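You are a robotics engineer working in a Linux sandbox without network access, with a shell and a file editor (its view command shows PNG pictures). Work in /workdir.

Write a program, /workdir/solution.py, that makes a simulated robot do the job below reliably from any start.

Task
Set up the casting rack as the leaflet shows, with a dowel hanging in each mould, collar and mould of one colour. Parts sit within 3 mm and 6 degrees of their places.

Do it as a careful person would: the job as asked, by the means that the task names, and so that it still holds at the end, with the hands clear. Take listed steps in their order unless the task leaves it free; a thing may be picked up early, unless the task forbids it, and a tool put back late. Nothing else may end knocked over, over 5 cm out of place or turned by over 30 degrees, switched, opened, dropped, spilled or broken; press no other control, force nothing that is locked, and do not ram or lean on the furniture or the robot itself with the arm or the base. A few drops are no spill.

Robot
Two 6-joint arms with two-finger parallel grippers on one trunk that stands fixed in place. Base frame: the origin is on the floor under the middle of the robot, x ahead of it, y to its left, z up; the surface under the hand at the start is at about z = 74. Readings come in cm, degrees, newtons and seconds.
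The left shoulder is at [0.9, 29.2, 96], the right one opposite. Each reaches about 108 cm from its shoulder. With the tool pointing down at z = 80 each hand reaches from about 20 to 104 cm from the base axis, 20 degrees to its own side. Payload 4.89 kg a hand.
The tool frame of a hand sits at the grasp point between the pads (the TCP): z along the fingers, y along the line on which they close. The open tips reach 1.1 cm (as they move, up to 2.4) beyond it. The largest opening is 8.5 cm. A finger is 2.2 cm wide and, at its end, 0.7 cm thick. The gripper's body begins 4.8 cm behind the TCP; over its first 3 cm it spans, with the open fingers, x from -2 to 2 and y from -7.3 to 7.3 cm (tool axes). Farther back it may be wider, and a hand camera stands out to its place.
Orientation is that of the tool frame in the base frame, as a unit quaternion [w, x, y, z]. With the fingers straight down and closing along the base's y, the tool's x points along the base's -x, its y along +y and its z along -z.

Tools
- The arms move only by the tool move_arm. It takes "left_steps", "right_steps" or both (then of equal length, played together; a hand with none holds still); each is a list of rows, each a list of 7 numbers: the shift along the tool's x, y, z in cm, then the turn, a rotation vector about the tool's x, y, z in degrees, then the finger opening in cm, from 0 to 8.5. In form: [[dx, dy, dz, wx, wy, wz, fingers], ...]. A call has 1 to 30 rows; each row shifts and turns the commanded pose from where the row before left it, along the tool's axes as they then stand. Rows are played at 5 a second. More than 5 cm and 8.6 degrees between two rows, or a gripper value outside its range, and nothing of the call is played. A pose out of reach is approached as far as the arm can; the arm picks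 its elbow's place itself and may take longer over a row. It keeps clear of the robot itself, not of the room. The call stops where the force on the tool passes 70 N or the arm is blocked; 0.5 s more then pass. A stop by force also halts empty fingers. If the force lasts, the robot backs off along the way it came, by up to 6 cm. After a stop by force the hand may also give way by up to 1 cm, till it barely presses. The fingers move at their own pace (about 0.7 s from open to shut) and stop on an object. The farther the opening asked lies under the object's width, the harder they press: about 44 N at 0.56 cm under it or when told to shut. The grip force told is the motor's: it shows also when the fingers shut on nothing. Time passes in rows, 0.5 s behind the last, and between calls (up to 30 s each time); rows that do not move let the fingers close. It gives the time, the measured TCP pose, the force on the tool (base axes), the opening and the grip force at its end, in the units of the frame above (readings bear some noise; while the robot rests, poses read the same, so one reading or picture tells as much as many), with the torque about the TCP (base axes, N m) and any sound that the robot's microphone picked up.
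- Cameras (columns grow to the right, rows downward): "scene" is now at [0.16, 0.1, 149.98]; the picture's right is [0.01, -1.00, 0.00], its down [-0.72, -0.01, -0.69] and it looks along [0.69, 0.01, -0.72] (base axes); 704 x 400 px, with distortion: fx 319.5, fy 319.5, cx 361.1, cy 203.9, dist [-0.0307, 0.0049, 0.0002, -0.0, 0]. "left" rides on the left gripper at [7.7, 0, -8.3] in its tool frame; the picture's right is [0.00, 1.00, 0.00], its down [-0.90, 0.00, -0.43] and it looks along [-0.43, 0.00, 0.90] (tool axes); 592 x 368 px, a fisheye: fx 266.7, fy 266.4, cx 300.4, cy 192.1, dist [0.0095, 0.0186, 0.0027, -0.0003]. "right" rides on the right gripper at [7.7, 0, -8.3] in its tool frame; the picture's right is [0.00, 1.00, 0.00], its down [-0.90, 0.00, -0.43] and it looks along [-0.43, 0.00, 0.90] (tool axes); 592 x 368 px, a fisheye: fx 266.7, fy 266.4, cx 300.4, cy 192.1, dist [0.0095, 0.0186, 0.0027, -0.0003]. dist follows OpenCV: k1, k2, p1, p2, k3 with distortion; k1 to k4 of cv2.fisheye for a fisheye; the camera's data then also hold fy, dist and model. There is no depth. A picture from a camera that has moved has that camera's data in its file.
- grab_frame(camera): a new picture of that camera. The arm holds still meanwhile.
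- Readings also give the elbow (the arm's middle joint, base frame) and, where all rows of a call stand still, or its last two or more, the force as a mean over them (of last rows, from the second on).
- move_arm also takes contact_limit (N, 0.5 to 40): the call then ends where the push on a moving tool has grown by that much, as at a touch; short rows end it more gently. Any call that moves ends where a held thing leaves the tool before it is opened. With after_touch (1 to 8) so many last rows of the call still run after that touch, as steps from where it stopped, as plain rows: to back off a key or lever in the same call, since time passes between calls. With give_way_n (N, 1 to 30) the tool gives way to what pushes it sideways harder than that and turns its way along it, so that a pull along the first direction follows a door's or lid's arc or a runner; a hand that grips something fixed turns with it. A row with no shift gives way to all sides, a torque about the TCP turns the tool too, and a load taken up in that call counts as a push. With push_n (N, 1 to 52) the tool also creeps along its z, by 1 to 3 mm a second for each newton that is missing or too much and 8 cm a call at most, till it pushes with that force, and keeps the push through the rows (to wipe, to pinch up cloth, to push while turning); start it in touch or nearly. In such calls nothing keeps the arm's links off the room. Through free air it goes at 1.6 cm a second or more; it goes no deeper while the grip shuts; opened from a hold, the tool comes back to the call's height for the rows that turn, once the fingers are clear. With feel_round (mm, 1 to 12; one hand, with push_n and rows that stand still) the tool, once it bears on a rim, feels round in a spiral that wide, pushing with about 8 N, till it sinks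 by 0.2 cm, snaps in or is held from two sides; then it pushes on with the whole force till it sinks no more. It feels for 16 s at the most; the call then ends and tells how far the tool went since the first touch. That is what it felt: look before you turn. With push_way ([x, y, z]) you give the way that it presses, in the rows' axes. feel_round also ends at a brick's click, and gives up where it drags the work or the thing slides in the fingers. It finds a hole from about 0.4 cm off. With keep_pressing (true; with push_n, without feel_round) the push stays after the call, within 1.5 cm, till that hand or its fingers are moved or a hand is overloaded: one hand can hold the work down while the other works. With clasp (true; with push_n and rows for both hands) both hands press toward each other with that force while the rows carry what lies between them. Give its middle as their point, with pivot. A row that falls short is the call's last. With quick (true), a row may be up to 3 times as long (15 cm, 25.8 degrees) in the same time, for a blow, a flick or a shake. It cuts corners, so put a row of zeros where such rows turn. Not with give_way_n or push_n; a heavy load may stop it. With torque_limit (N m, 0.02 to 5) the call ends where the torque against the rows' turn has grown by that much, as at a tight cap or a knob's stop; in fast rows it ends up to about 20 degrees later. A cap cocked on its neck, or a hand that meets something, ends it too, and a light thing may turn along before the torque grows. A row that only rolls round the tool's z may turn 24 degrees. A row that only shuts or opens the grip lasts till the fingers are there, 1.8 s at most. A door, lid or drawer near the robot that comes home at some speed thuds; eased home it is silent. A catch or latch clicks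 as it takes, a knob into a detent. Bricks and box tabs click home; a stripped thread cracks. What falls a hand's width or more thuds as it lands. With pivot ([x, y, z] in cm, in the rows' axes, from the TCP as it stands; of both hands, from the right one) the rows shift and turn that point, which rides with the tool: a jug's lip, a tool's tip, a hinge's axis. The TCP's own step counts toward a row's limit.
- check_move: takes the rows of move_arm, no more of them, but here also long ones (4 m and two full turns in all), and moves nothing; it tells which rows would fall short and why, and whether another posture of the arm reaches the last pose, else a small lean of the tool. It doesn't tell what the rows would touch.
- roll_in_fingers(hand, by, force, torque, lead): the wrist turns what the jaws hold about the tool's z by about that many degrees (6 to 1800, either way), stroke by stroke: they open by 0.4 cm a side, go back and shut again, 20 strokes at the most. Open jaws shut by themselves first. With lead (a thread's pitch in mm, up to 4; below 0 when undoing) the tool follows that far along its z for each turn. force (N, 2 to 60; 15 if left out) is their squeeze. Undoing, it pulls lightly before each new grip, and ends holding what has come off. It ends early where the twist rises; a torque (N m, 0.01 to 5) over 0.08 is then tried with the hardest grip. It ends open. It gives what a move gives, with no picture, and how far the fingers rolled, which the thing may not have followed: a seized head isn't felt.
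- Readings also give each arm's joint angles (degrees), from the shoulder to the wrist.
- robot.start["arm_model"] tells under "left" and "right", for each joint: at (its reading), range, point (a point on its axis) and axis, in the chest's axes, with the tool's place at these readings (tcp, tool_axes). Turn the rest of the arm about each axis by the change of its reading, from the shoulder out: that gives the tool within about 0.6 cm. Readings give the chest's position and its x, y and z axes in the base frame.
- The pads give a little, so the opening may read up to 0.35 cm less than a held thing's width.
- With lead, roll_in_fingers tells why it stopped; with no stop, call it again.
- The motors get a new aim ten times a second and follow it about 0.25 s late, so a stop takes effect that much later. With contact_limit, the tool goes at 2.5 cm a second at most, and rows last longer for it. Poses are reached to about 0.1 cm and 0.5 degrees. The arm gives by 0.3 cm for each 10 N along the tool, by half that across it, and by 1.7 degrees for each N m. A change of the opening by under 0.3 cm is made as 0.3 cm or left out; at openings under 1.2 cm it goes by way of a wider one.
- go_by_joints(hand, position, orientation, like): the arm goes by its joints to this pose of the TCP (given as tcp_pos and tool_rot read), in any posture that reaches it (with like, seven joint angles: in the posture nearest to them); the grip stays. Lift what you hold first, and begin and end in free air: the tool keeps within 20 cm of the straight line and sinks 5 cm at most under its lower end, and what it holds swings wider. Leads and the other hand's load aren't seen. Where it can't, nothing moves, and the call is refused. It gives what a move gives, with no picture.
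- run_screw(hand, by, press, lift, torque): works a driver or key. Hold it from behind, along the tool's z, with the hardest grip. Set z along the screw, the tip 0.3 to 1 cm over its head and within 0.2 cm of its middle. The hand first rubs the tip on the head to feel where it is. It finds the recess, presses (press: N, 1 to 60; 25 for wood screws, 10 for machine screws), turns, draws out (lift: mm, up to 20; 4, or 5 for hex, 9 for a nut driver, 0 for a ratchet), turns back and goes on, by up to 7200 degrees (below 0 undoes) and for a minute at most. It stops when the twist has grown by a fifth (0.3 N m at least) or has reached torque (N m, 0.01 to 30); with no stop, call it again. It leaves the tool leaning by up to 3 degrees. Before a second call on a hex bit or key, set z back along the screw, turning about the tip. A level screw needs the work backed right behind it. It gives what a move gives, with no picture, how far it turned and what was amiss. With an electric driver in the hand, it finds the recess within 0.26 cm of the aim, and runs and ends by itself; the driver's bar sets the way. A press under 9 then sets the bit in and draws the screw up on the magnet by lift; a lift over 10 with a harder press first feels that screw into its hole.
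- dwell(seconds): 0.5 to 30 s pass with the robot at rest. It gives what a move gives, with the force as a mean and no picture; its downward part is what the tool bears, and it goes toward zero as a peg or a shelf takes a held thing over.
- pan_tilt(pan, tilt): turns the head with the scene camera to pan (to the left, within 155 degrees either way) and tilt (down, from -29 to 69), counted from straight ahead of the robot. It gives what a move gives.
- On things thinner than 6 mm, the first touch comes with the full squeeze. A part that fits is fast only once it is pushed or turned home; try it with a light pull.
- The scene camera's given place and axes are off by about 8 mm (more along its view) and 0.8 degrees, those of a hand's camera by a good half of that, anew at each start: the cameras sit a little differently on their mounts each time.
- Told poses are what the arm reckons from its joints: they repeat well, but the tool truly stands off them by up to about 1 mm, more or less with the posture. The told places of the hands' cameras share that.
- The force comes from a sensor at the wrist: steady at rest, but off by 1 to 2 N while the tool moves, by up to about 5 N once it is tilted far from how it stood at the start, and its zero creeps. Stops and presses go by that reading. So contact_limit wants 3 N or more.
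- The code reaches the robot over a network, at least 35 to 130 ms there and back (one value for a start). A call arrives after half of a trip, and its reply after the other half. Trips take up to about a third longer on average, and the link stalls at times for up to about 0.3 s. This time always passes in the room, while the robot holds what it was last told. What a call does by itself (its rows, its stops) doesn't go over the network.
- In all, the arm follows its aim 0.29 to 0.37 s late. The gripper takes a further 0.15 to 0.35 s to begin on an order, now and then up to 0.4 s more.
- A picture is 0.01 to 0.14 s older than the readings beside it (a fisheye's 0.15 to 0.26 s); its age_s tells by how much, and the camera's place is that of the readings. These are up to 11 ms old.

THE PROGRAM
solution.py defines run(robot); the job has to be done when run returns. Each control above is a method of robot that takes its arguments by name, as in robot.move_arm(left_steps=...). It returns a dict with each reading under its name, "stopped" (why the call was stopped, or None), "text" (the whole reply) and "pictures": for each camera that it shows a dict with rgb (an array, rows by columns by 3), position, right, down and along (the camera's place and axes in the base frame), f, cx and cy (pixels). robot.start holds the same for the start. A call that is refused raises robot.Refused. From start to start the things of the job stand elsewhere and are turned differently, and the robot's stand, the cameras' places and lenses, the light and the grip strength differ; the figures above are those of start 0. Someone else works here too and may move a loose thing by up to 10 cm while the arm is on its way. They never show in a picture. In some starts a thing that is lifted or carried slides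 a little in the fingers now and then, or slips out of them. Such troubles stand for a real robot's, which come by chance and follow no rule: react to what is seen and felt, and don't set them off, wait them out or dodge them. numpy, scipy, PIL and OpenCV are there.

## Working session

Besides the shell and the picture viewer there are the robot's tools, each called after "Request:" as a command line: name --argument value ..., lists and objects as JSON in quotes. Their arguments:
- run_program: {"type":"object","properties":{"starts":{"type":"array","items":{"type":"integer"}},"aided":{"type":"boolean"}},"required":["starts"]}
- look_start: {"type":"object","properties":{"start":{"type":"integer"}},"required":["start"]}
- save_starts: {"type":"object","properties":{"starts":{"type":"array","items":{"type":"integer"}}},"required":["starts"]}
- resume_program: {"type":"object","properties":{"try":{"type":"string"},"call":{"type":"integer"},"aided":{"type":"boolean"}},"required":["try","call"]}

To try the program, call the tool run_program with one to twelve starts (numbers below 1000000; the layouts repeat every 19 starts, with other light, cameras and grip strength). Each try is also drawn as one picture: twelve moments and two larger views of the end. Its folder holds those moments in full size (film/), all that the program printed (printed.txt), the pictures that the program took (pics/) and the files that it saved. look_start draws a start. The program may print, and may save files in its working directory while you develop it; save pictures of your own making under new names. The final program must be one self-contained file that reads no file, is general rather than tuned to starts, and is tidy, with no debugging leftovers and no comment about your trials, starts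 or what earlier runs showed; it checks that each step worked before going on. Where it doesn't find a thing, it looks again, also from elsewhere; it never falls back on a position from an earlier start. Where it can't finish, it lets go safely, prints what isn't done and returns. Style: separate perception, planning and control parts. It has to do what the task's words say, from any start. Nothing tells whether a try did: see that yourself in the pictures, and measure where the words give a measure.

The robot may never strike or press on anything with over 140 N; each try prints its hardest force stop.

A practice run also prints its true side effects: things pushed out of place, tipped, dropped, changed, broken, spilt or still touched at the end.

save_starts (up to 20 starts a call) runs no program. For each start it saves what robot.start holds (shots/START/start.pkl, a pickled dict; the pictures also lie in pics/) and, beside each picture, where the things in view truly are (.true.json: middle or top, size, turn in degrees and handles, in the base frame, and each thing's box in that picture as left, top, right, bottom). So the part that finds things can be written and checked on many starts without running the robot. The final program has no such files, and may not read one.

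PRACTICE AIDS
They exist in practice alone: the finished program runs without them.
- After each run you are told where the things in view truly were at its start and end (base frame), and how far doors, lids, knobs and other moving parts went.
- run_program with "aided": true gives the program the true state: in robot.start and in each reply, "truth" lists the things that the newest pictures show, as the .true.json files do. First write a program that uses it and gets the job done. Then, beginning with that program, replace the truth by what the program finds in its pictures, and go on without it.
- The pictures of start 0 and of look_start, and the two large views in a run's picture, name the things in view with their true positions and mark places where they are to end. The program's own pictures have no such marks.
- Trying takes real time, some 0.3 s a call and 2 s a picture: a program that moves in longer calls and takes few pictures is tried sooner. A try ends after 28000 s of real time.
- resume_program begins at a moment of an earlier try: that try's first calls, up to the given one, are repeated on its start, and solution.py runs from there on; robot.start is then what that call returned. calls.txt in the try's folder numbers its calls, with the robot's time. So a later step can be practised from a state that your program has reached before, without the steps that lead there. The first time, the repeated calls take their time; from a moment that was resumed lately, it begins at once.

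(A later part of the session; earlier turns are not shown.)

```bash
cd /workdir; cat src/35_scene.py; cat dev/hook.py; cat dev/q.sh; cat dev/t7.py; cat dev/t8.py
```

```text
# ---------------------------------------------------------------------------
# Perception: what is where
# ---------------------------------------------------------------------------

AREA = (30, -70), (120, 75)
LEANING = np.array([1.0, 1.0, 0, 2.0, 2.0, 0])
SURE = 0.8
FREE = np.array([1.0, 1.0, 1.0, 8.0, 8.0, 8.0])


def usual_rests(shape):
    """The ways in which a part is laid out for the job."""
    if shape is BAR:
        return [resting(BAR, STANDING, lift) for lift in (BAR_REST_TOP, 0)] + [resting(BAR, about(EX, 24))]
    return [resting(shape, STANDING, DOWEL_STAND_FLOOR if shape is DOWEL else 0)]


def lying_attitudes(shape):
    return {BAR: [ON_EDGE], UPRIGHT: [ON_SIDE, ON_EDGE]}.get(shape, [ON_SIDE])


def fallen_rests(shape):
    """The ways in which a part may come to lie, on the table or on the base."""
    attitudes = lying_attitudes(shape) + [ON_HEAD] * (shape in (LEVEL, MOULD))
    return ([resting(shape, attitude) for attitude in attitudes]
            + [resting(shape, attitude, BASE_TOP) for attitude in attitudes + [STANDING]])


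def yaws_to_try(shape, rest):
    """The turns about the vertical that make a resting shape look different."""
    if not shape.period and abs(rest.R[2, 2]) > 0.99:
        return np.zeros(1)
    return np.arange(0, 180 if rest.tilt < 1 else 360, 3 if shape is BAR else 12)


def right_way_up(body):
    """The body with its z upward, if it is one that is the same either way."""
    if body.shape in (JACKET, BAR) and body.pose.tilt > 90:
        return body.at(body.pose * Pose(2 * body.shape.middle, ON_HEAD))
    return body


def merit(found):
    return (found.edges + 0.5 * found.paint) * convincing(found)


class Scene:
    """The base, the parts that are accounted for, and what has to be kept clear of."""

    def __init__(self, base, steps):
        self.base, self.steps = base, steps
        self.parts = []
        self.fixtures = []
        self.table = None
        self.clutter = None
        self.last_loss = base.middle

    def bodies(self, *left_out):
        return [body for body in [self.base] + self.parts + self.fixtures if body not in left_out]

    def loose(self, shape, colour):
        return [part for part in self.parts if (part.shape, part.colour, part.seat) == (shape, colour, None)]

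    def due_seats(self):
        """The empty seats of the first of the leaflet's steps that isn't complete."""
        empty = [[seat for seat in seats if not seat.part] for seats in self.steps]
        return next(filter(None, empty), [])

    def missing(self):
        """The kinds of part of which some aren't accounted for, with their number."""
        counts = [(shape, colour, count - sum((part.shape, part.colour) == (shape, colour) for part in self.parts))
                  for shape, colour, count in KIT]
        return [entry for entry in counts if entry[2] > 0]

    def on_table(self, places, margin=0.0):
        pose, half = self.table
        return (np.abs((places[..., :2] - pose.p[:2]) @ pose.R[:2, :2]) < half - margin).all(-1)

    def chart_room(self, chart):
        """Finds the table and the leaflet, and fences off the wall behind and the neighbour's table."""
        self.table, leaflet = find_table(chart), find_leaflet(chart, self.base)
        if not self.table or not leaflet:
            return False
        pose, (depth, width) = self.table
        wall = plain("wall", Box((depth + 0.5, -width - 30, 0), (depth + 10, width + 30, 80)))
        neighbour = plain("next table", Box((-depth, -width - 40, -5), (depth, -width - 5, 10)))
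        self.fixtures = [leaflet, Body(wall, pose), Body(neighbour, pose)]
        return True

    def chart_clutter(self, chart):
        self.clutter = Clutter(chart, self.on_table(chart.cells), self.bodies())

    def move_rack(self, pose):
        """Notes a new pose of the base; what sits in it goes along."""
        shift = pose * self.base.pose.inverse()
        for body in [self.base] + [part for part in self.parts if part.seat]:
            body.pose = shift * body.pose

    def forget(self, part):
        self.parts.remove(part)
        self.last_loss = part.middle
        if part.seat:
            part.seat.part = None

    def settle(self):
        """Gives each empty seat the loose part that sits in it, if any."""
        for seat in itertools.chain(*self.steps):
            for part in self.loose(seat.shape, seat.colour):
                if not seat.part and seat.holds(part, self.base):
                    part.seat, seat.part = seat, part

    def search(self, chart):
        """Looks for the parts that aren't accounted for: in their seats, as laid out, and as they may have fallen."""
        for shape, colour, count in self.missing():
            guesses = self.guesses(chart, shape, colour, count, usual_rests(shape), shape is BAR)
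            if sum(score > 1.2 for score, _ in guesses) < count:
                guesses += [(0.88 * score, body) for score, body in self.seat_guesses(chart.views, shape, colour)
                            + self.guesses(chart, shape, colour, count, fallen_rests(shape), True) if self.borne(body)]
            for score, body in sorted(guesses, key=lambda guess: -guess[0]):
                apart = all(np.linalg.norm(body.middle - part.middle) > 2 for part in self.parts if part.shape is shape)
                if score and count and apart:
                    self.parts.append(right_way_up(body))
                    count -= 1
        self.settle()

    def seat_guesses(self, views, shape, colour):
        """Bodies fitted in and on the seats for this shape, each with its merit."""
        others, found = self.bodies(), []
        for seat in itertools.chain(*self.steps):
            if seat.shape is shape and not seat.part:
                for share in (0, 0.5, 1):
                    body = Body(shape, (self.base.pose * seat.place).shifted(share * seat.depth * EZ), colour)
                    near = best_views(body, views, others, 4)
                    body = fit(body, near, others, FREE, COARSE if share else FINE)
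                    found.append((merit(evidence(body, near, others)), body))
        return found

    def guesses(self, chart, shape, colour, count, rests, free):
        """Bodies fitted at the likeliest spots of a chart, each with its merit."""
        others, found = self.bodies(), []
        allowed = self.on_table(chart.cells, -1.0)
        for rest in rests:
            yaws = yaws_to_try(shape, rest)
            turns = [0] if len(yaws) == 1 else (-3, -1.5, 0, 1.5, 3) if shape is BAR else np.arange(-16, 17, 4)
            if shape is UPRIGHT and rest.tilt < 1:
                turns = np.arange(-90, 90, 10)
            for pose in chart.spots(shape, colour, rest, yaws, allowed, count + 1 + (count > 1)):
                body = Body(shape, pose, colour)
                views = best_views(body, chart.views, others, 4 if free else 3)
                body = scan(body, [turned(body, angle) for angle in turns], shift_grid(EX, EY, 1.2, 0.2), views, others)
                if free:
                    body = fit(body, views, others, FREE, COARSE)
                else:
                    body = fit(body, views, others, LEANING if shape is DOWEL else ON_TABLE)
                if self.has_room(body):
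                    found.append((merit(evidence(body, views, others)), body))
        return found

    def has_room(self, body):
        """Whether a body could be there: over the table, and neither in a fixture nor floating high."""
        skin = body.skin
        clear = all(fixture.distance(skin).min() > -0.8 for fixture in self.fixtures)
        return clear and -0.5 < skin[:, 2].min() - TABLE_Z < PIN_TOP + 1

    def borne(self, body):
        """Whether a body has something under it to rest on."""
        skin = body.skin
        return min([skin[:, 2].min() - TABLE_Z] + [other.distance(skin).min() for other in self.bodies()]
                   + ([self.clutter.distance(skin).min()] if self.clutter else [])) < 0.5

    def sighting(self, body, view, reach=1.0):
        """The body as this view shows it, if it is within reach of where it was believed to be; else None."""
        others = self.bodies(body)
        spread = LEANING if body.shape is DOWEL and body.standing else ON_TABLE
        seen = fit(body, [view], others, spread)
        found = evidence(seen, [view], others)
        if found.edges < SURE and reach:
            turns = np.arange(-2, 3) * 6 / body.shape.radius if body.shape.period or not body.standing else [0]
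            shifted = scan(body, [turned(body, angle) for angle in turns], shift_grid(EX, EY, reach, 0.1),
                           [view], others, 0.1)
            shifted = fit(shifted, [view], others, spread)
            better = evidence(shifted, [view], others)
            if better.edges > found.edges + 0.05:
                seen, found = shifted, better
        return seen if convincing(found) and (reach or found.edges > SURE - 0.05 and found.count > 40) else None

    def base_anew(self, views):
        """The base as these views show it, wherever that is; else None."""
        rough = find_base(Chart(views, *AREA))
        if not rough:
            return None
        others = [part for part in self.parts if not part.seat]
        base = scan(rough, [turned(rough, angle) for angle in range(-3, 4)], shift_grid(EX, EY, 2.0, 0.2), views, others)
        base = fit(base, views, others, ON_TABLE, COARSE)
        return base if evidence(base, views, others).edges > SURE - 0.1 else None

    def unseated(self, views):
        """The parts that these views no longer show in their seats. A jacket is told by the mould that hides it."""
        amiss = []
        for part in [part for part in self.parts if part.shape is not JACKET]:
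            others = self.bodies(part)
            seen = fit(part, views, others, LEANING if part.shape is DOWEL else ON_TABLE)
            found = evidence(seen, views, others)
            log("   inspect", part, np.round(found, 2), (seen.middle - (self.base.pose * part.seat.place).to_world(part.shape.middle)).round(2), round(seen.pose.tilt, 1))  # dev
            if found.count >= 40 and not (convincing(found) and part.seat.holds(seen, self.base)):
                amiss.append(part)
        return amiss

    def gone(self, views):
        """The loose parts whose place these views show bare."""
        absent = []
        for part in self.parts:
            near = [view for view in views if np.linalg.norm(part.middle - view.pose.p) < 36]
            if near and not part.seat:
                painted, others = part.pose.to_world(part.shape.painted), self.bodies(part)
                found = np.concatenate([view.materials(painted, others) for view in near])
                bare = (found == MATERIALS.index("table")).sum()
                if bare > max(3, 0.4 * (found != MATERIALS.index("unseen")).sum()):
                    if not any(self.sighting(part, view) for view in near):
                        absent.append(part)
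        return absent

    def held(self, part, view, grip):
        """The part as this view shows it between the fingers, where it was last held by this grip; else None.

        One view tells distance poorly, so its foot is taken to be as high as before unless it has clearly slid.
        """
        others = self.bodies(part)
        expected = part.at(view.tool * grip.inverse())
        pads = view.tool * Pose((0, 0, fingertip(view.opening) - PAD_DEPTH))
        if part.shape is DOWEL:
            expected = swung_to_band(expected, view, pads)
        ray = pads.to_local(view.pose.p)
        sight_line = pads * Pose(R=about(EY, np.degrees(np.arctan2(-ray[0], -ray[2]))))
        lean = 1.0 if part.shape is DOWEL or not expected.standing else 0.2
        firm = fit(expected, [view], others, (0.05, 0.1, 0.15, 0.4, lean, 0.4), FINE, sight_line)
        swung = fit(expected, [view], others, (0.05, 0.1, 0.15, 0.4, 3.0, 0.4), COARSE, sight_line)
        span = 60 / part.shape.radius + 6
        scanned = scan(expected, swings(expected, pads, np.linspace(-span, span, 25)),
                       shift_grid(pads.R[:, 0], pads.R[:, 2], 1.5, 0.1), [view], others, 0.1)
        slid = [fit(body, [view], others, (0.4, 0.15, 0.4, 1.5, 4.0, 1.0), reaches, pads)
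                for body, reaches in ((swung, COARSE), (scanned, FINE))]
        candidates = [firm, swung] + slid
        scores = np.array([evidence(body, [view], others).edges for body in candidates]) + (0.07, 0.03, 0, 0)
        log("   scores", scores.round(2))  # dev
        seen = candidates[scores.argmax()]
        aside = sight_line.to_local(seen.pose.to_world(expected.pose.to_local(pads.p)))[0]
        rise, bearing = seen.pose.p[2] - expected.pose.p[2], seen.pose.p - view.pose.p
        if abs(aside) < 0.12 and abs(rise) < 0.3:
            seen.pose = seen.pose.shifted(-rise * unit(bearing) / min(unit(bearing)[2], -0.5))
        if part.shape is DOWEL:
            seen = swung_to_band(seen, view, pads)
        return seen if scores.max() > 0.5 else None


# ---- development hook ----
import pickle as _pickle, time as _time, traceback as _traceback, io as _io, os as _os, json as _json
_CALLS = []
_OPT = _json.loads('''@OPT@''')
_SHAPES = {s.name: s for s in (BASE, LEVEL, JACKET, MOULD, UPRIGHT, BAR, DOWEL, LEAFLET)}
_BASE = [0]


def log(*a):
    print(f"[{len(_CALLS)}]", *a)


def ev(body, view, others):
    if not body:
        return None
    e = evidence(body, [view], others)
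    return f"e{e.edges:.2f} p{e.paint:.2f} n{e.count}"


def _freeze(x, memo):
    if isinstance(x, Shape) and x.name in _SHAPES:
        return ("shape", x.name)
    if isinstance(x, (list, tuple)):
        return (type(x).__name__, [_freeze(y, memo) for y in x])
    if type(x).__name__ in ("Scene", "Body", "Pose", "Seat", "Shape", "Box", "Rod", "Clutter", "Camera"):
        if id(x) in memo:
            return ("ref", id(x))
        memo[id(x)] = 1
        return ("obj", (id(x), type(x).__name__, {k: _freeze(v, memo) for k, v in x.__dict__.items()}))
    return ("raw", x)


def _thaw(t, memo):
    k, v = t
    if k == "shape":
        return _SHAPES[v]
    if k in ("list", "tuple"):
        return (list if k == "list" else tuple)(_thaw(y, memo) for y in v)
    if k == "ref":
        return memo[v]
    if k == "obj":
        x = memo[v[0]] = object.__new__(globals()[v[1]])
        x.__dict__.update({a: _thaw(b, memo) for a, b in v[2].items()})
        return x
    return v


def checkpoint(job):
    import gzip
    state = [job.scene] + [[a.camera, a.aim, a.asked] for a in job.arms.values()]
    _pickle.dump(_freeze(state, {}), gzip.open(f"state{len(_CALLS)}.gz", "wb", 1))


def _restore(job, path):
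    import gzip
    state = _thaw(_pickle.load(gzip.open(path)), {})
    job.scene, job.planner = state[0], Planner(state[0])
    for a, (a.camera, a.aim, a.asked) in zip(job.arms.values(), state[1:]):
        pass


class _Recorder:
    def __init__(self, robot):
        self._robot, self.start, self.Refused = robot, robot.start, robot.Refused

    def __getattr__(self, name):
        def call(**kw):
            t = _time.time()
            reply = getattr(self._robot, name)(**kw)
            kept = dict(reply, real=_time.time() - t)
            kept["pictures"] = {c: {k: v for k, v in p.items() if k != "rgb"} for c, p in reply.get("pictures", {}).items()}
            _CALLS.append((name, kw, kept))
            if name == "grab_frame":
                cv2.imwrite(f"c{len(_CALLS)}.png", np.asarray(reply["pictures"][kw["camera"]]["rgb"])[..., ::-1])
            return reply
        return call


_init, _due = Job.__init__, Scene.due_seats


def _new_init(self, robot):
    _init(self, robot)
    if _OPT.get("state"):
        _restore(self, _OPT["state"])


def _new_due(self):
    empty = [[s for s in seats if not s.part] for k, seats in enumerate(self.steps) if k not in _OPT.get("skip", [])]
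    return next(filter(None, empty), [])


Job.__init__, Scene.due_seats = _new_init, _new_due
if _OPT.get("skip"):
    Job.inspect = lambda self: None
exec(_OPT.get("exec", ""))
_run = run


def run(robot):
    t = _time.time()
    try:
        _run(_Recorder(robot))
    except Exception:
        print(_traceback.format_exc())
    finally:
        _pickle.dump((dict({k: v for k, v in robot.start.items() if k != "pictures"}, opt=_OPT), _CALLS), open("calls.pkl", "wb"))
        print("real time", round(_time.time() - t), "cpu", round(_time.process_time()), "calls", len(_CALLS))
#!/bin/bash
# short form: only picks, setbacks, taps and large in-hand changes
python3 - "$@" <<'P'
import sys,re
for d in sys.argv[1:]:
    print('==',d); line=''
    for l in open(d+'/printed.txt'):
        l=re.sub(r' +',' ',l.rstrip()).replace('[ ','[').replace(' ]',']')
        m=re.match(r'\[(\d+)\] (\w+)(.*)',l)
        if not m:
            if re.match(r'Look|Stop|Not|While|The|real|Trace| File|\w*Error',l): print(line); line=''; print(l[:150])
            continue
        n,k,r=m.groups(); nums=[float(x) for x in re.findall(r'-?\d+\.?\d*(?:e-?\d+)?',r)]
        if k in('scores','rack','support','error','inspect','grip'):
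            if k=='rack' and ('None' in r or max(map(abs,nums[:2]))>.15): line+=f' RACK{n}{r[:24]}'
            if k=='grip' and abs(nums[0]-nums[1])>.15: line+=f' GRIP{nums[:2]}'
        elif k=='seen':
            if 'None' in r or max(map(abs,nums[:2]))>.3 or nums[3]<.7: line+=f' seen{n}{r}'
        elif k=='held':
            if max(map(abs,nums[:3]))>.15 or nums[6]<.75: line+=f' held{n}{r[:-10]}'
        elif k=='lowered': line+=f' L{nums[2]}'+(f'@{nums[0]},{nums[1]}' if nums[0] or nums[1] else '')
        elif k=='verify':
            if 'None' in r or max(map(abs,nums[:2]))>.2 or nums[3]<.75: line+=f' verify{n}{r}'
        elif k=='stop': line+=f' STOP{n}{r[:70]}'
        else:
            if line: print(line)
            line=f'[{n}] {k}{r}'.replace(' False','').replace('. ',' ').replace('.]',']').replace('] 0.0',']')[:150]
    print(line)
P
# planner on fallen parts: usage RUN seed
from lib import *
import lib,gzip,re
def states(d): return sorted(int(re.findall(r'state(\d+)',f)[0]) for f in glob.glob(d+'/state*.gz'))
def load(d,n): return lib._thaw(pickle.load(gzip.open(f'{d}/state{n}.gz')),{})[0]
def simulate(sc,part):
    pl=Planner(sc); out=[]
    for step in range(4):
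        seats=[s for s in sc.due_seats() if (s.shape,s.colour)==(part.shape,part.colour)][:1]
        m=pl.next_move(seats)
        if not m: return out+['NONE']
        place,t=m; p=t.part
        tool=p.pose*t.grip
        tips = tool.to_world(pad_corners(t.width))[:, 2].min(); over = p.skin[:, 2].max() + 1.5 - tips
        hover = tool.shifted(max(TABLE_Z + TRAVEL_HEIGHT - tips, over) * upward(tool))
        tag=f"{'' if p is part else '('+str(p)+')'}{t.hand[0]}{t.cost:.0f}/{angle_between(tool.R[:,2],-EZ):.0f}"
        if not pl.route(t.hand,tool_pose(52,48*SIDES[t.hand],30),hover,t.opening,None): return out+[tag,'NOROUTE-take']
        ld=Load(p,t.width,t.grip); target=place.target(sc.base)*Pose.flat(0,0,0,t.twist)
        drawn=tool.shifted((3.6 if p.shape is DOWEL and p.standing else 1.0)*upward(tool))
        h2=(target*t.grip).shifted((place.depth+3)*EZ)
        tag+=f">{angle_between(h2.R[:,2],-EZ):.0f}{'S' if isinstance(place,Seat) else 'tilt%.0f'%target.tilt}"+(f' short{t.shortfall:.1f}' if t.shortfall>.05 else '')
        if not pl.route(t.hand,drawn,h2,t.width,ld): return out+[tag,'NOROUTE-put']
        out.append(tag); p.pose=target
        if isinstance(place,Seat): return out
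    return out+['LOOP']
if __name__=='__main__':
    d=sys.argv[1]; rng=np.random.default_rng(int(sys.argv[2])); only=sys.argv[3:] 
    for n in states(d):
        sc=load(d,n); seat=sc.due_seats()[0]
        if only and not any(o in seat.shape.name for o in only): continue
        parts=sc.loose(seat.shape,seat.colour)
        if not parts: continue
        part=parts[0]
        for other in parts[1:]: other.colour='x'
        rests=[r for r in fallen_rests(part.shape) if r.to_world(part.shape.skin)[:,2].min()<1]+([resting(BAR,STANDING)] if part.shape is BAR else [])
        for _ in range(200):
            rest=rests[rng.integers(len(rests))]
            a=rng.random(); c=a*part.middle+(1-a)*(sc.base.pose*seat.place).p+rng.normal(0,5,3)
            pose=Pose.flat(c[0],c[1],TABLE_Z,rng.random()*360 if part.shape is not BAR else 90+rng.normal(0,20))*rest; b=part.at(pose)
            if gaps(b.skin,sc.bodies(part)).min()>0.1 and sc.on_table(b.skin).all() and sc.clutter.distance(b.skin).min()>0: break
        part.pose=pose; t=time.time()
        r=simulate(sc,part)
        print(n,part,b.middle[:2].round(),'tilt',round(pose.tilt),'gap %.1f'%gaps(b.skin,[x for x in sc.bodies(part)],9).min(),r,'%.0fs'%(time.time()-t),flush=True)
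from t7 import *
r0=Planner.route
def route(self,hand,start,goal,opening,load):
    r=r0(self,hand,start,goal,opening,load)
    if not r:
        ends=[waypoint(hand,p) for p in (start,goal)]; print(hand,np.round(ends))
        for vias in detours(*ends):
            level = [end * (1, 1, 0, 1, 1, 1) for end in [ends[0]] + vias + [ends[1]]]
            h=max(start.p[2],goal.p[2]); P=Postures(hand,[t.shifted(h*EZ) for t in sweep(level)])
            print(''.join('.' if p else 'X' for p in P.possible),P.slack.min().round(1),np.abs(P.roll).max().round(),arm_room(P,self.scene.bodies(load.part)).min().round(1))
    return r
Planner.route=route
sc=load('runs/011_start1',195); part=sc.loose(DOWEL,'teal')[0]
for yaw in (0,90,180,270):
    part.pose=Pose.flat(80,-23,74,yaw)*resting(DOWEL,ON_SIDE); print(simulate(sc,part))
```

```bash
cd /workdir; cat src/30_perception.py
```

```text
# ---------------------------------------------------------------------------
# Perception: pictures
# ---------------------------------------------------------------------------

# Each material is a stretch in the plane of log(red / green) and log(blue / green), from lit to shaded.
HUES = {
    "table": ((-0.19, 0.17), (-0.27, 0.23)),
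    "grey": ((-0.10, 0.11), (-0.11, 0.15)),
    "neutral": ((0.0, 0.0), (-0.02, 0.02)),
    "pine": ((0.08, -0.19), (0.24, -0.47)),
    "board": ((0.13, -0.12), (0.20, -0.20)),
    "walnut": ((0.26, -0.23), (0.44, -0.46)),
    "lime": ((-0.14, -0.55), (-0.24, -1.5)),
    "yellow": ((0.14, -0.8), (0.28, -2.2)),
    "teal": ((-0.62, 0.03), (-2.2, 0.05)),
    "purple": ((0.18, 0.32), (0.8, 1.15)),
    "pink": ((0.40, 0.19), (1.0, 0.42)),
}
MATERIALS = list(HUES) + ["white", "unseen"]
KINDRED = {"grey": ("neutral",), "white": ("neutral",), "walnut": ("board",), "pine": ("board",)}
HUE_RANGE, HUE_STEP = 2.5, 0.01
TABLE_RGB = np.array([76.5, 95.0, 115.3], np.float32)
DARK_LEVEL, WHITE_LEVEL = 45.0, 135.0
PAINT_CONTRAST = 30.0


def hue_table():
    """The nearest material for every pair of colour ratios."""
    axis = np.arange(-HUE_RANGE, HUE_RANGE + HUE_STEP / 2, HUE_STEP)
    grid = np.stack(np.meshgrid(axis, axis, indexing="ij"), -1)
    gaps = []
    for a, b in np.array(list(HUES.values())):
        share = np.clip((grid - a) @ (b - a) / np.dot(b - a, b - a), 0, 1)
        gaps.append(np.linalg.norm(grid - a - share[..., None] * (b - a), axis=-1))
    return np.argmin(gaps, axis=0).astype(np.uint8)


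HUE_TABLE = hue_table()


def painted_as(labels, colour):
    """Which labels a thing of this colour may show, in shade or in light thrown back by its surroundings."""
    return np.isin(labels, [MATERIALS.index(material) for material in (colour,) + KINDRED.get(colour, ())])


def sample(image, pixels, mode=cv2.INTER_LINEAR):
    """The image's values at a two-dimensional array of pixel positions."""
    return cv2.remap(image, pixels.astype(np.float32), None, mode, borderMode=cv2.BORDER_REPLICATE)


class Camera:
    """A hand camera: how it sits off its told mount, and how it renders the table's blue."""

    def __init__(self):
        self.error = Pose()
        self.table_rgb = None

    def balance(self, image):
        """The picture scaled so that the table has its reference colour."""
        pixels = image[::3, ::3].reshape(-1, 3)
        first = self.table_rgb is None
        if first:
            blueness = np.log((pixels[:, 2] + 5) / (pixels[:, 0] + 5))
            bluish = (pixels[:, 1] > pixels[:, 0]) & (pixels[:, 2] > 1.08 * pixels[:, 1]) & (pixels[:, 1] > 40)
            chosen = pixels[bluish & (blueness > 0.24)]
            self.table_rgb = np.median(chosen, axis=0) if len(chosen) > 200 else TABLE_RGB
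        table = pixels[classify(pixels * TABLE_RGB / self.table_rgb) == MATERIALS.index("table")]
        if len(table) > 0.06 * len(pixels):
            seen = np.median(table, axis=0)
            cast = self.table_rgb / self.table_rgb[1]
            self.table_rgb = seen[1] * (cast + (1.0 if first else 0.15) * (seen / seen[1] - cast))
        return image * (TABLE_RGB / self.table_rgb).astype(np.float32)


def classify(image):
    logs = np.log(image + 8)
    red, blue = [np.round((np.clip(logs[..., k] - logs[..., 1], -HUE_RANGE, HUE_RANGE) + HUE_RANGE) / HUE_STEP)
                 .astype(int) for k in (0, 2)]
    labels = HUE_TABLE[red, blue]
    pale = np.isin(labels, [MATERIALS.index("neutral"), MATERIALS.index("grey")])
    labels[pale & (image[..., 1] > WHITE_LEVEL)] = MATERIALS.index("white")
    dull = np.isin(labels, [MATERIALS.index(material) for material in ("table", "neutral", "board", "pine")])
    labels[dull & (image[..., 1] < DARK_LEVEL)] = MATERIALS.index("grey")
    return labels


class View:
    """One picture of a hand's fisheye camera, with its gradients and its materials."""

    LENS_CIRCLE = 1.08

    def __init__(self, picture, camera, opening):
        u, _, vt = np.linalg.svd(np.stack([picture["right"], picture["down"], picture["along"]], 1))
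        self.told = Pose(picture["position"], u @ vt)
        self.tool = self.told * CAMERA_MOUNT.inverse()
        self.camera, self.opening = camera, opening
        self.focal = np.array([picture["f"], picture["fy"]], float)
        self.centre = np.array([picture["cx"], picture["cy"]], float)
        self.distortion = np.array(picture["dist"], float)
        raw = np.asarray(picture["rgb"], np.float32)
        self.size = np.array(raw.shape[1::-1])
        self.image = camera.balance(cv2.GaussianBlur(raw, (0, 0), 0.6))
        self.labels = classify(cv2.GaussianBlur(self.image, (0, 0), 0.9))
        self.gx = cv2.Sobel(self.image, cv2.CV_32F, 1, 0, ksize=3) / 8
        self.gy = cv2.Sobel(self.image, cv2.CV_32F, 0, 1, ksize=3) / 8
        tensor = np.stack([(a * b).sum(-1) for a, b in ((self.gx, self.gx), (self.gx, self.gy), (self.gy, self.gy))], -1)
        tensor = cv2.GaussianBlur(tensor, (0, 0), 0.8)
        self.edginess = tensor / (tensor[..., :1] + tensor[..., 2:] + 25.0)
        self.masks = {}

    @property
    def pose(self):
        return self.told * self.camera.error

    def project(self, points):
        local = self.pose.to_local(points)
        side = np.hypot(local[..., 0], local[..., 1]) + 1e-9
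        angle = np.arctan2(side, local[..., 2])
        bent = angle * np.polyval(np.r_[self.distortion[::-1], 1.0], angle ** 2)
        return local[..., :2] * (bent / side)[..., None] * self.focal + self.centre

    def shows(self, points, bodies=(), margin=0.25):
        """Which points lie in the picture, hidden neither by the fingers nor by these bodies."""
        pixels, eye = self.project(points), self.pose.p
        shown = (pixels > 4).all(1) & (pixels < self.size - 5).all(1)
        shown &= np.linalg.norm((pixels - self.centre) / self.focal, axis=1) < self.LENS_CIRCLE
        for pose, solids in [(self.tool, finger_solids(self.opening))] + [(b.pose, b.shape.solids) for b in bodies]:
            local, local_eye = pose.to_local(points), pose.to_local(eye)
            for solid in solids:
                shown &= ~solid.hides(local, local_eye, margin)
        return shown

    def materials(self, points, bodies=()):
        found = sample(self.labels, self.project(points)[None], cv2.INTER_NEAREST)[0]
        return np.where(self.shows(points, bodies, 0.1), found, MATERIALS.index("unseen"))

    def outline(self, body, others):
        """The visible edge samples of a body: points in its own frame, their pixels and the edges' normals there."""
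        eye = body.pose.to_local(self.pose.p)
        edges = body.shape.edges(eye)
        lifted = edges[:, :3] + 0.25 * unit(eye - edges[:, :3])
        shown = self.shows(body.pose.to_world(lifted), others, 0.15) & (edges[:, 2] > body.hidden_below)
        for solid in body.shape.solids:
            shown &= ~solid.hides(lifted, eye, -0.02)
        points, tangents = edges[shown, :3], edges[shown, 3:]
        pixels = self.project(body.pose.to_world(points))
        along = unit(self.project(body.pose.to_world(points + 0.01 * tangents)) - pixels)
        return points, pixels, along[:, ::-1] * (1, -1)

    def paint_mask(self, materials):
        """How much each pixel shows one of these materials, and the gradients of that."""
        if materials not in self.masks:
            shown = np.isin(self.labels, [MATERIALS.index(material) for material in materials]).astype(np.float32)
            mask = cv2.GaussianBlur(shown, (0, 0), 0.7)
            self.masks[materials] = np.dstack([cv2.dilate(mask, np.ones((3, 3)))]
                                              + [cv2.Sobel(mask, cv2.CV_32F, *axis) / 8 for axis in ((1, 0), (0, 1))])
        return self.masks[materials]

    def nearest_edges(self, pixels, normals, reach, materials=()):
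        """For each sample the offset along its normal to the likeliest edge, and a weight from 0 to 1.

        With materials, edges beside one of them are preferred, and their border counts as an edge even in shade.
        """
        steps = np.arange(-reach - 0.5, reach + 0.51, 0.5)
        slope = paint = 0
        for aside in (-1, 0, 1):
            spots = (pixels + aside * normals[:, ::-1] * (-1, 1))[:, None] + steps[:, None] * normals[:, None]
            slope = slope + sum(sample(gradient, spots, cv2.INTER_CUBIC) * normals[:, k, None, None]
                                for k, gradient in enumerate((self.gx, self.gy))) / 3
            if materials:
                paint = paint + sample(self.paint_mask(materials), spots) / 3
        strength = np.linalg.norm(slope, axis=2)
        own = np.ones(strength.shape)
        if materials:
            strength = np.hypot(strength, PAINT_CONTRAST * (paint[..., 1:] * normals[:, None]).sum(2))
            own = 0.35 + 0.65 * (2 * paint[..., 0]).clip(0, 1) ** 2
        before, here, after = strength[:, :-2], strength[:, 1:-1], strength[:, 2:]
        merit = ((here >= before) & (here > after)) * np.sqrt(here) * own[:, 1:-1] * np.exp(-(steps[1:-1] / reach) ** 2)
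        best = np.arange(len(pixels)), merit.argmax(1)
        bend = np.minimum(before[best] - 2 * here[best] + after[best], -1e-6)
        offsets = steps[1:-1][best[1]] + np.clip(0.25 * (before[best] - after[best]) / bend, -0.5, 0.5)
        return offsets, (merit[best] > 0) * np.clip((here[best] - 1.0) / 4.0, 0, 1)


# ---------------------------------------------------------------------------
# Perception: fitting the parts' edges to the pictures
# ---------------------------------------------------------------------------

PIXEL_NOISE = 0.8
FINE = (3, 2, 1.5, 1.5)
COARSE = (6, 4, 3, 2, 1.5, 1.5)
ON_TABLE = np.array([1.0, 1.0, 0, 0, 0, 10.0])

Evidence = namedtuple("Evidence", "edges paint count")


def adjust(apply, spread, body, views, others, reaches):
    """Finds the step for apply() that lays the body's edges on those of the pictures.

    spread is how far each component of the step is expected to go; components with none stay at zero.
    """
    free = np.flatnonzero(spread)
    prior = np.diag(1 / spread[free] ** 2)
    step = np.zeros(len(spread))
    for reach in reaches:
        apply(step)
        matches = []
        for view in views:
            points, pixels, normals = view.outline(body, others)
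            if len(points):
                matches.append((view, points, pixels, normals, *view.nearest_edges(pixels, normals, reach, body.materials)))
        if not matches:
            break
        offsets, trust = [np.concatenate([match[k] for match in matches]) for k in (4, 5)]
        slopes = []
        for k in free:
            apply(step + 1e-3 * np.eye(len(step))[k])
            slopes.append(np.concatenate([((view.project(body.pose.to_world(points)) - pixels) * normals).sum(1)
                                          for view, points, pixels, normals, _, _ in matches]) / 1e-3)
        slopes = np.stack(slopes, 1)
        change = np.zeros(len(free))
        for scale in (0.6 * reach, 0.35 * reach, 0.3 * reach):
            weights = trust / (1 + ((offsets - slopes @ change) / scale) ** 2) / PIXEL_NOISE ** 2
            change = np.linalg.solve(slopes.T @ (slopes * weights[:, None]) + prior,
                                     slopes.T @ (weights * offsets) - prior @ step[free])
        step[free] += change
    apply(step)
    return step


def fit(body, views, others, spread, reaches=FINE, pivot=None):
    """A copy of the body, moved onto its edges. The freedom is given in the pivot's axes (the table's if none)."""
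    pivot = pivot or Pose(body.middle)
    moved, carried = body.at(body.pose), pivot.inverse() * body.pose

    def apply(step):
        moved.pose = pivot.nudged(step) * carried

    adjust(apply, np.asarray(spread, float), moved, views, others, reaches)
    return moved


def evidence(body, views, others):
    """The shares of the body's visible edges and paint that the pictures bear out, and the count of edge samples."""
    hits, paint = [np.zeros(0)], [np.zeros(0)]
    for view in views:
        _, pixels, normals = view.outline(body, others)
        if len(pixels):
            tolerance = 0.55 + 0.05 * view.focal[0] / max(10, np.linalg.norm(body.middle - view.pose.p))
            offsets, trust = view.nearest_edges(pixels, normals, 2, body.materials)
            hits.append(np.minimum(1, 2 * trust) * (np.abs(offsets) < tolerance))
        found = view.materials(body.pose.to_world(body.shape.painted), others)
        paint.append(painted_as(found[found != MATERIALS.index("unseen")], body.colour))
    hits, paint = np.concatenate(hits), np.concatenate(paint)
    return Evidence(hits.sum() / (len(hits) + 3), (paint.sum() + 0.5) / (len(paint) + 1), len(hits))


def convincing(found):
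    return found.count >= 20 and found.edges > 0.55 and found.paint > 0.3


def scan(body, poses, shifts, views, others, paint_weight=0.4):
    """A copy of the body at the one of these poses, plus one of these shifts, that suits the pictures best."""
    best, best_score = body, -np.inf
    for pose in poses:
        trial = body.at(pose)
        edge_sum, edge_count, paint_sum, paint_count = np.zeros(len(shifts)), 10, 0, 2
        for view in views:
            points, _, normals = view.outline(trial, others)
            if len(points):
                tensor = sample(view.edginess, view.project(pose.to_world(points) + shifts[:, None]))
                across = np.stack([normals[:, 0] ** 2 - 0.3, 2 * normals.prod(1), normals[:, 1] ** 2 - 0.3], 1)
                edge_sum, edge_count = edge_sum + (tensor * across).sum((1, 2)), edge_count + len(points)
            painted = pose.to_world(body.shape.painted)
            painted = painted[view.shows(painted, others, 0.1)]
            if len(painted):
                found = sample(view.labels, view.project(painted + shifts[:, None]), cv2.INTER_NEAREST)
                paint_sum = paint_sum + painted_as(found, body.colour).sum(1)
                paint_count += len(painted)
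        scores = edge_sum / edge_count + paint_weight * paint_sum / paint_count
        if scores.max() > best_score:
            best, best_score = body.at(pose.shifted(shifts[scores.argmax()])), scores.max()
    return best


def swings(body, pivot, angles):
    """The body's poses when it is swung about the pivot's y by each of these angles."""
    return [pivot * Pose(R=about(EY, angle)) * pivot.inverse() * body.pose for angle in angles]


def swung_to_band(dowel, view, pivot):
    """The dowel, swung so that the top of its red band lies where the view shows it; its flanks can't tell that."""
    facing = 0.3 * unit(dowel.pose.to_local(view.pose.p) * (1, 1, 0))
    heights = np.arange(-1.85, 1.9, 0.1)
    poses = swings(dowel, pivot, np.arange(-30, 30, 0.1))
    points = np.array([pose.to_world(facing + (BAND_TOP + heights[:, None]) * EZ) for pose in poses])
    red, green, _ = sample(view.image, view.project(points)).transpose(2, 0, 1)
    contrast = -2 * (((red - green) / (red + 10)).clip(0.05) * np.sign(heights)).mean(1)
    stretches, count = ndimage.label(contrast > 0.15)
    best = (contrast * (stretches == 1)).argmax()
    log("   band", round(best / 10 - 30, 1), round(contrast[best], 2))  # dev
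    askance = angle_between(view.pose.p - points[best, 0], poses[best].R[:, 2]) > 10
    return dowel.at(poses[best]) if count and askance and view.shows(points[best]).all() else dowel


def shift_grid(a, b, reach, spacing):
    steps = np.arange(-reach, reach + spacing / 2, spacing)
    return np.array([i * a + j * b for i in steps for j in steps])


def turned(body, degrees):
    """The body's pose, turned about the vertical through its middle."""
    middle = body.middle
    return Pose(middle, about(EZ, degrees)) * body.pose.shifted(-middle)


def best_views(body, views, others, count):
    """Those of the views that show the most of the body from nearest."""
    def worth(view):
        return len(view.outline(body, others)[0]) / np.linalg.norm(view.pose.p - body.middle) ** 1.5

    return sorted(views, key=worth, reverse=True)[:count]


def calibrate(base, cameras, views):
    """Fits the base's place and the cameras' mounts together. Returns the base."""
    first, errors = base.pose, [camera.error for camera in cameras]
    moved = base.at(first)

    def apply(step):
        moved.pose = first.nudged(step[:6])
        for k, camera in enumerate(cameras):
            camera.error = errors[k].nudged(step[6 * k + 6:6 * k + 12])

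    spread = np.r_[ON_TABLE, np.tile([0.6, 0.6, 0.6, 0.5, 0.5, 0.5], len(cameras))]
    adjust(apply, spread, moved, views, (), (16, 14, 12, 10, 8, 6, 4, 3, 2, 2))
    return moved


# ---------------------------------------------------------------------------
# Perception: searching the table
# ---------------------------------------------------------------------------

class Chart:
    """What several views show in level slices over an area, on a grid."""

    CELL = 0.5

    def __init__(self, views, low, high):
        self.views = views
        self.origin = np.array(low, float)
        axes = [np.arange(a, b, self.CELL) for a, b in zip(low, high)]
        self.cells = np.stack(np.meshgrid(*axes, indexing="ij"), -1)
        self.slices = {}

    def slice(self, height):
        """For each view the material that it shows at each cell, and how much that counts."""
        if height not in self.slices:
            points = np.dstack([self.cells, np.full(self.cells.shape[:2], TABLE_Z + height)])
            self.slices[height] = [
                (sample(view.labels, view.project(points), cv2.INTER_NEAREST),
                 view.shows(points.reshape(-1, 3)).reshape(points.shape[:2])
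                 * (30 / np.linalg.norm(points - view.pose.p, axis=-1)) ** 2) for view in self.views]
        return self.slices[height]

    def share(self, material, height):
        layers = self.slice(round(height, 1))
        hits = sum((labels == MATERIALS.index(material)) * weight for labels, weight in layers)
        return (hits / (sum(weight for _, weight in layers) + 0.05)).astype(np.float32)

    def spots(self, shape, colour, rest, yaws, allowed, count):
        """Likely poses of a shape that rests so: where its sections show its colour and their surroundings don't."""
        heights = rest.to_world(shape.painted)[:, 2]
        heights = np.unique(np.round(np.percentile(heights, (15, 50, 85)), 1))
        steps = self.CELL * np.arange(-int(shape.radius / self.CELL) - 4, int(shape.radius / self.CELL) + 5)
        patch = np.stack(np.meshgrid(steps, steps, [0.0], indexing="ij"), -1)[:, :, 0]
        shares = [self.share(colour, height) for height in heights]
        poses = [Pose(R=about(EZ, yaw)) * rest for yaw in yaws]
        scores = np.zeros((len(poses),) + self.cells.shape[:2])
        for score, pose in zip(scores, poses):
            for height, share in zip(heights, shares):
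                gap = shape.distance(pose.to_local(patch + (height - 0.1) * EZ))
                inside, around = gap < 0.05, (gap > 0.4) & (gap < 1.5)
                kernel = inside / max(inside.sum(), 1) - 0.7 * around / around.sum()
                score += cv2.filter2D(share, -1, kernel.astype(np.float32)) / len(heights)
        best = scores.max(0) * allowed
        peaks = np.argwhere((best == ndimage.maximum_filter(best, 7)) & (best > 0.12))
        peaks = sorted(map(tuple, peaks), key=lambda cell: -best[cell])[:count]
        return [poses[scores[:, i, j].argmax()].shifted(np.r_[self.cells[i, j], TABLE_Z]) for i, j in peaks]


class Clutter:
    """The wooden stands and rests, carved out of the views and kept as a field of distances."""

    LAYERS = 9

    def __init__(self, chart, allowed, bodies):
        self.origin = np.r_[chart.origin, TABLE_Z]
        taken = allowed & (chart.share("table", 0.0) < 0.5)
        volume = np.zeros(taken.shape + (self.LAYERS + 8,), bool)
        for layer in range(self.LAYERS):
            cells = chart.cells[taken]
            if not len(cells):
                break
            points = np.c_[cells, np.full(len(cells), TABLE_Z + layer * Chart.CELL)]
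            found = np.array([view.materials(points, bodies) for view in chart.views])
            seen = found != MATERIALS.index("unseen")
            solid = seen & (found != MATERIALS.index("table")) & (found != MATERIALS.index("grey"))
            taken[taken] = solid.sum(0) > 0.85 * seen.sum(0)
            volume[..., layer] = taken = ndimage.binary_opening(taken, np.ones((2, 2)))
        volume[0, 0, 0] = True
        self.gaps = ((ndimage.distance_transform_edt(~volume) - 0.5) * Chart.CELL).astype(np.float32)

    def distance(self, points):
        cells = np.moveaxis((points - self.origin) / Chart.CELL, -1, 0)
        return ndimage.map_coordinates(self.gaps, cells, order=1, mode="nearest")


def resting(shape, attitude, lift=0.0):
    """The pose of a shape that lies in this attitude on a level plane, with its middle over the origin."""
    middle = attitude @ shape.middle
    return Pose((-middle[0], -middle[1], lift - (shape.skin @ attitude.T)[:, 2].min()), attitude)


def find_table(chart):
    """The blue table top as its pose and its half sizes, with x pointing away from the robot."""
    blue = ndimage.binary_opening(chart.share("table", 0.0) > 0.5, iterations=2)
    regions, count = ndimage.label(ndimage.binary_dilation(blue, iterations=4))
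    if not count:
        return None
    cells = chart.cells[blue & (regions == 1 + np.bincount(regions[regions > 0] - 1).argmax())]
    frame = Pose.flat(0, 0, TABLE_Z, wrap(cv2.minAreaRect(cells.astype(np.float32))[2], 90))
    low, high = np.percentile(cells @ frame.R[:2, :2], (0.1, 99.9), axis=0)
    return frame * Pose(np.r_[(low + high) / 2, 0]), (high - low) / 2 + Chart.CELL


def read_labels(base, views):
    """The colour of the label at each station of the base, and how clearly the least clear one shows."""
    votes = np.zeros((len(STATIONS), len(COLOURS)))
    for station, x in enumerate(RACK_MIDDLE + STATIONS):
        points = base.pose.to_world(line((x - 1.5, LABEL_Y, BASE_TOP), (x + 1.5, LABEL_Y, BASE_TOP), 6)[:, :3])
        found = np.concatenate([view.materials(points) for view in views])
        found = found[found != MATERIALS.index("unseen")]
        votes[station] = [(found == MATERIALS.index(colour)).sum() / max(len(found), 1) for colour in COLOURS]
    stations = np.arange(len(STATIONS))
    order = max(itertools.permutations(stations), key=lambda order: votes[stations, order].sum())
    return [COLOURS[k] for k in order], votes[stations, order].min()


def find_base(chart):
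    """The base's rough pose, from cameras that need not be calibrated yet."""
    best, best_score = None, 0.0
    everywhere = np.ones(chart.cells.shape[:2])
    for pose in chart.spots(BASE, "pine", resting(BASE, STANDING), np.arange(0, 180, 3), everywhere, 3):
        for half_turn in (0, 180):
            base = Body(BASE, pose * Pose.flat(0, 0, 0, half_turn), "pine")
            score = 0
            for view in best_views(base, chart.views, (), 2):
                seen = scan(base, [turned(base, a) for a in (-3, 0, 3)], shift_grid(EX, EY, 2.0, 0.4), [view], ())
                score += read_labels(seen, [view])[1] + evidence(seen, [view], ()).paint
            if score > best_score:
                best, best_score = base, score
    return best if best_score > 1.2 else None


def find_leaflet(chart, base):
    """The leaflet, which leans back from a line behind the base."""
    behind = base.pose.to_local(np.dstack([chart.cells, np.zeros(chart.cells.shape[:2])]))[..., 1]
    away = np.sign(base.pose.R[0, 1])
    yaws = -90 + np.arange(-12, 12.1, 1.5)
    poses = chart.spots(LEAFLET_FOOT, "white", resting(LEAFLET_FOOT, STANDING), yaws, behind * away > 5, 1)
    return Body(LEAFLET, poses[0] * Pose(R=about(EX, -LEAFLET_LEAN))) if poses else None
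```

```bash
cd /workdir; sed -i "s/if k in('scores','rack','support','error','inspect','grip'):/if k in('scores','rack','support','error','inspect','grip','band'):/" dev/q.sh; bash dev/q.sh runs/013_start25 runs/013_start27 runs/013_start28; cat dev/lib.py | head -50
```

```text
== runs/013_start25
[26] survey [76.41 1.92 74] -85.36 ['purple', 'yellow', 'pink', 'teal'] []
[26] spirit level right 0.2 2.8 [66 -43 77 -60 -0 0] seen28 [0.01 0.06 0.] e0.69 p0.96 n71 L0.01
[36] jacket right 0.0 4.95 [50 27 78 45 -0 0] L0.0
[47] jacket left 0.3 4.95 [61 45 78 -45 -0 0] L0.95 L1.06@-0.15,0.0 L0.25@0.15,0.0
[60] jacket left 0.5 4.95 [71 34 78 75 -0 0] L0.08
[71] jacket left 0.8 4.95 [92 31 78 -44 12 -4] seen73 [0.05 0.13 0.] e0.66 p0.89 n103 seen75 [0.02 0.05 0.] e0.63 p0.63 n102 held79 [0.63 -0.41 -0.14 -1.75 -6.42 0.61] e0.75 L0.79 L0.83@-0.15,0.0 L0.89@0.15,0.0 L0.97@0.0,0.15 L0.13@0.0,-0.15
[87] purple mould right 0.3 4.8 [71 -33 80 15 10 0] L0.03
[99] yellow mould left 0.1 4.8 [60 -21 80 -60 -0 0] L0.0
[111] pink mould right 0.1 4.8 [60 -34 80 30 -0 0] L0.03
[121] teal mould right 1.0 4.8 [97 -31 80 30 20 -0] L0.08
[133] upright right 0.8 1.8 [62 28 84 46 10 0] L-0.0
[144] upright left 0.3 1.8 [61 38 83 52 -0 0] L0.1
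[154] bar left 0.3 3.0 [59 2 78 -71 0 -1] L0.41
[165] purple dowel right 1.6 1.78 [81 -35 87 -90 19 1] held173 [-0. -0.29 0. -1.62 0.19 -0.] e0.89 L-0.01
[177] yellow dowel right 0.2 1.78 [81 -39 87 0 9 -1] held185 [0.26 -0.03 0. -0.3 -1.57 -0.] e0.89 L-0.02
[189] pink dowel right 0.5 1.78 [81 -27 86 60 -1 1] L-0.03
[200] teal dowel right 0.0 1.78 [80 -31 86 -0 2 -0] held207 [0.18 -0.02 -0. -0.28 -1.03 -0.] e0.86 L-0.01
The rack is set up.

real time 1197 cpu 35 calls 217

== runs/013_start27
[26] survey [75.32 -0.19 74] -86.62 ['purple', 'yellow', 'pink', 'teal'] []
[26] spirit level right 0.3 2.8 [85 -4 77 15 10 0] L-0.01
[37] jacket left 0.2 4.95 [64 36 78 -0 -0 0] L0.06
[47] jacket left 0.1 4.95 [61 25 78 -45 -0 0] L0.66 L0.01@9.0,9.0
[59] jacket left 0.1 4.95 [71 41 78 -30 -0 0] L0.06
[69] jacket left 0.1 4.95 [73 25 78 -45 -0 0] held77 [0.04 -0.05 0. 0.15 -0.15 0.] e0.74 L0.0
[81] purple mould right 0.2 4.8 [72 -28 80 15 10 0] L0.04
[91] yellow mould right 0.1 4.8 [70 -40 80 15 -0 0] L0.03
[101] pink mould right 0.1 4.8 [61 -38 80 15 -0 0] L0.01
[111] teal mould right 1.0 4.8 [98 -39 80 30 20 0] L0.02
[124] upright left 1.4 3.6 [85 22 84 3 20 0] L1.28 L0.04@9.0,9.0
[135] upright left 2.2 3.6 [100 34 84 -15 20 0] L0.05
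[145] bar left 4.7 3.0 [60 -7 77 -88 0 -4] L0.19
[156] purple dowel right 1.0 1.78 [87 -33 87 -75 9 1] held164 [-0.02 -0.16 0. -1.07 0.39 -0.] e0.92 L-0.02
[168] yellow dowel right 0.2 1.78 [87 -38 87 0 10 -0] held176 [0.2 -0.01 0. -0.35 -1.06 -0.] e0.92 L0.03
[180] pink dowel right 0.4 1.78 [87 -25 86 60 -1 1] held187 [0.11 0.25 0. 1.27 -0.92 -0.] e0.87 L-0.01
[191] teal dowel right 0.0 1.78 [86 -29 86 -0 1 -0] held198 [0.25 0.01 0. -0.28 -1.42 -0.] e0.82 L0.01
The rack is set up.

real time 1129 cpu 50 calls 207

== runs/013_start28
[26] survey [75.68 5.72 74] -90.8 ['purple', 'yellow', 'pink', 'teal'] []
[26] spirit level right 0.1 2.8 [63 -18 77 45 -0 0] seen28 [-0.02 0.05 0.] e0.69 p0.96 n71 L0.01
[37] jacket left 0.0 4.95 [73 34 78 0 -0 0] held44 [-0.01 0.04 0. 0.1 0.01 0.] e0.74 L0.04
[47] jacket left 0.1 4.95 [59 51 78 -15 -0 0] L0.06
[58] jacket left 0.2 4.95 [65 35 78 -45 -0 0] L0.03
[68] jacket left 0.2 4.95 [65 43 78 -30 -0 0] L0.06
[79] purple mould right 0.9 4.8 [75 -27 80 15 20 0] held86 [0.17 0.09 -0. -0.01 -0.15 0.] e0.82  L-0.1
[89] yellow mould right 0.3 4.8 [62 -27 80 15 10 0] L0.03
[100] pink mould right 0.0 4.8 [58 15 80 60 -0 0] L0.0
[110] teal mould right 3.2 4.8 [95 -18 80 60 20 -0] L-0.01
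[121] upright left 0.3 1.8 [85 30 84 26 10 -0] L0.02
[131] upright left 0.3 1.8 [91 52 84 9 10 0] L0.05
[141] bar left 1.1 3.0 [66 9 78 -89 -0 -1] L0.13
[152] purple dowel right 1.9 1.78 [86 -24 87 -90 19 1] held161 [0.09 -0.23 0. -1.17 -0.23 0.] e0.84 L-0.06 verify165 [0.25 0.19 0.] e0.87 p0.97 n59
[165] yellow dowel right 0.5 1.78 [86 -29 86 0 11 -0] held172 [0.35 0.05 0.01 0.03 -2.05 0.] e0.76 L-0.01 verify176 [0.28 -0.11 0.] e0.77 p0.85 n57
[176] pink dowel right 0.5 1.78 [86 -16 87 75 10 1] L-0.13
[187] teal dowel right 0.0 1.78 [86 -20 86 -15 2 1] held194 [0.24 -0.09 0. -0.7 -1.08 -0.01] e0.81 L8.94 L-0.0@-0.15,0.0
The rack is set up.

real time 1122 cpu 32 calls 207

import glob,pickle,time,sys,os
_src=''.join(open(f).read()+'\n\n' for f in sorted(glob.glob(os.environ.get('SRC','/workdir/src')+'/*.py')))
_src+=open('/workdir/dev/hook.py').read().replace("_json.loads('''@OPT@''')",'{}')+'\ndef checkpoint(job): pass\n'
open('/workdir/dev/_all.py','w').write(_src)
import time as _t; _t.sleep=lambda s:None
exec(compile(_src,'/workdir/dev/_all.py','exec'))
PAL=dict(table=(200,120,60),grey=(60,60,60),neutral=(130,130,130),pine=(120,200,240),board=(90,120,150),walnut=(20,40,140),lime=(0,255,0),yellow=(0,230,255),teal=(180,180,0),purple=(160,0,120),pink=(180,100,255),white=(255,255,255),unseen=(0,0,0))
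def labimg(v): return np.array([PAL[m] for m in MATERIALS],np.uint8)[v.labels][::-1,::-1]
def overlay(v,bodies,sc=2,around=None,size=150,others=None):
    im=cv2.resize(np.clip(v.image[...,::-1],0,255).astype(np.uint8),None,fx=sc,fy=sc,interpolation=cv2.INTER_CUBIC)
    for b in bodies:
        p,u,n=v.outline(b,[o for o in (bodies if others is None else others) if o is not b])
        if not len(u): continue
        off,w=v.nearest_edges(u,n,2,b.materials)
        for a,o,ww in zip(u,off,w): cv2.circle(im,tuple(np.round((a+.5)*sc-.5).astype(int).tolist()),1,(0,255,0) if ww>.3 and abs(o)<1 else (0,0,255),-1)
    if around is not None:
        x,y=(v.project(np.array(around,float))*sc).astype(int); h=int(size*sc/2)
        x=np.clip(x,0,im.shape[1]); y=np.clip(y,0,im.shape[0])
        im=cv2.copyMakeBorder(im,h,h,h,h,0)[y:y+2*h,x:x+2*h]
    return np.ascontiguousarray(im[::-1,::-1])
def tile(ims,cols,path='/workdir/v/a.png'):
    h=max(i.shape[0] for i in ims); w=max(i.shape[1] for i in ims)
    ims=[cv2.copyMakeBorder(np.ascontiguousarray(i),0,h-i.shape[0],0,w-i.shape[1],0) for i in ims]
    while len(ims)%cols: ims.append(ims[0]*0)
    cv2.imwrite(path,np.vstack([np.hstack(ims[i:i+cols]) for i in range(0,len(ims),cols)]))
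def log(*a): print(f"[{getattr(sys.modules['lib'],'NCALL',0)}]",*a)
def ev(body, view, others):
    if not body: return None
    e = evidence(body, [view], others); return f"e{e.edges:.2f} p{e.paint:.2f} n{e.count}"
class End(BaseException): pass
class Replay:
    """feeds a recorded try to the present code, up to call `until`"""
    class Refused(Exception): pass
    def __init__(s,d,until=10**9):
        s.d=d; s.start,s.calls=pickle.load(open(d+'/calls.pkl','rb')); s.n=0; s.until=until; _OPT.clear(); _OPT.update(s.start.get('opt',{})); exec(_OPT.get('exec',''),globals())
    def picture(s,n):
        r=s.calls[n-1][2]; c=list(r['pictures'])[0]
        if os.path.exists(f'{s.d}/c{n}.png'): return c,dict(r['pictures'][c],rgb=cv2.imread(f'{s.d}/c{n}.png')[...,::-1].copy())
        fs=sorted([f for f in glob.glob(s.d+'/pics/*.png') if '/000_' not in f],key=lambda f:int(os.path.basename(f).split('_')[0]))
        k=sum(x[0]=='grab_frame' for x in s.calls[:n-1])
        return c,dict(r['pictures'][c],rgb=cv2.imread(fs[k])[...,::-1].copy())
    def _next(s,name):
        if s.n>=min(s.until,len(s.calls)): raise End()
        nm,kw,r=s.calls[s.n]
        if nm!=name: print('replay diverged at',s.n+1,name,nm); raise End()
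        s.n+=1; sys.modules['lib'].NCALL=s.n
        if nm=='grab_frame': c,p=s.picture(s.n); r=dict(r,pictures={c:p})
        return r
    def move_arm(s,**kw): return s._next('move_arm')
    def grab_frame(s,**kw): return s._next('grab_frame')
```

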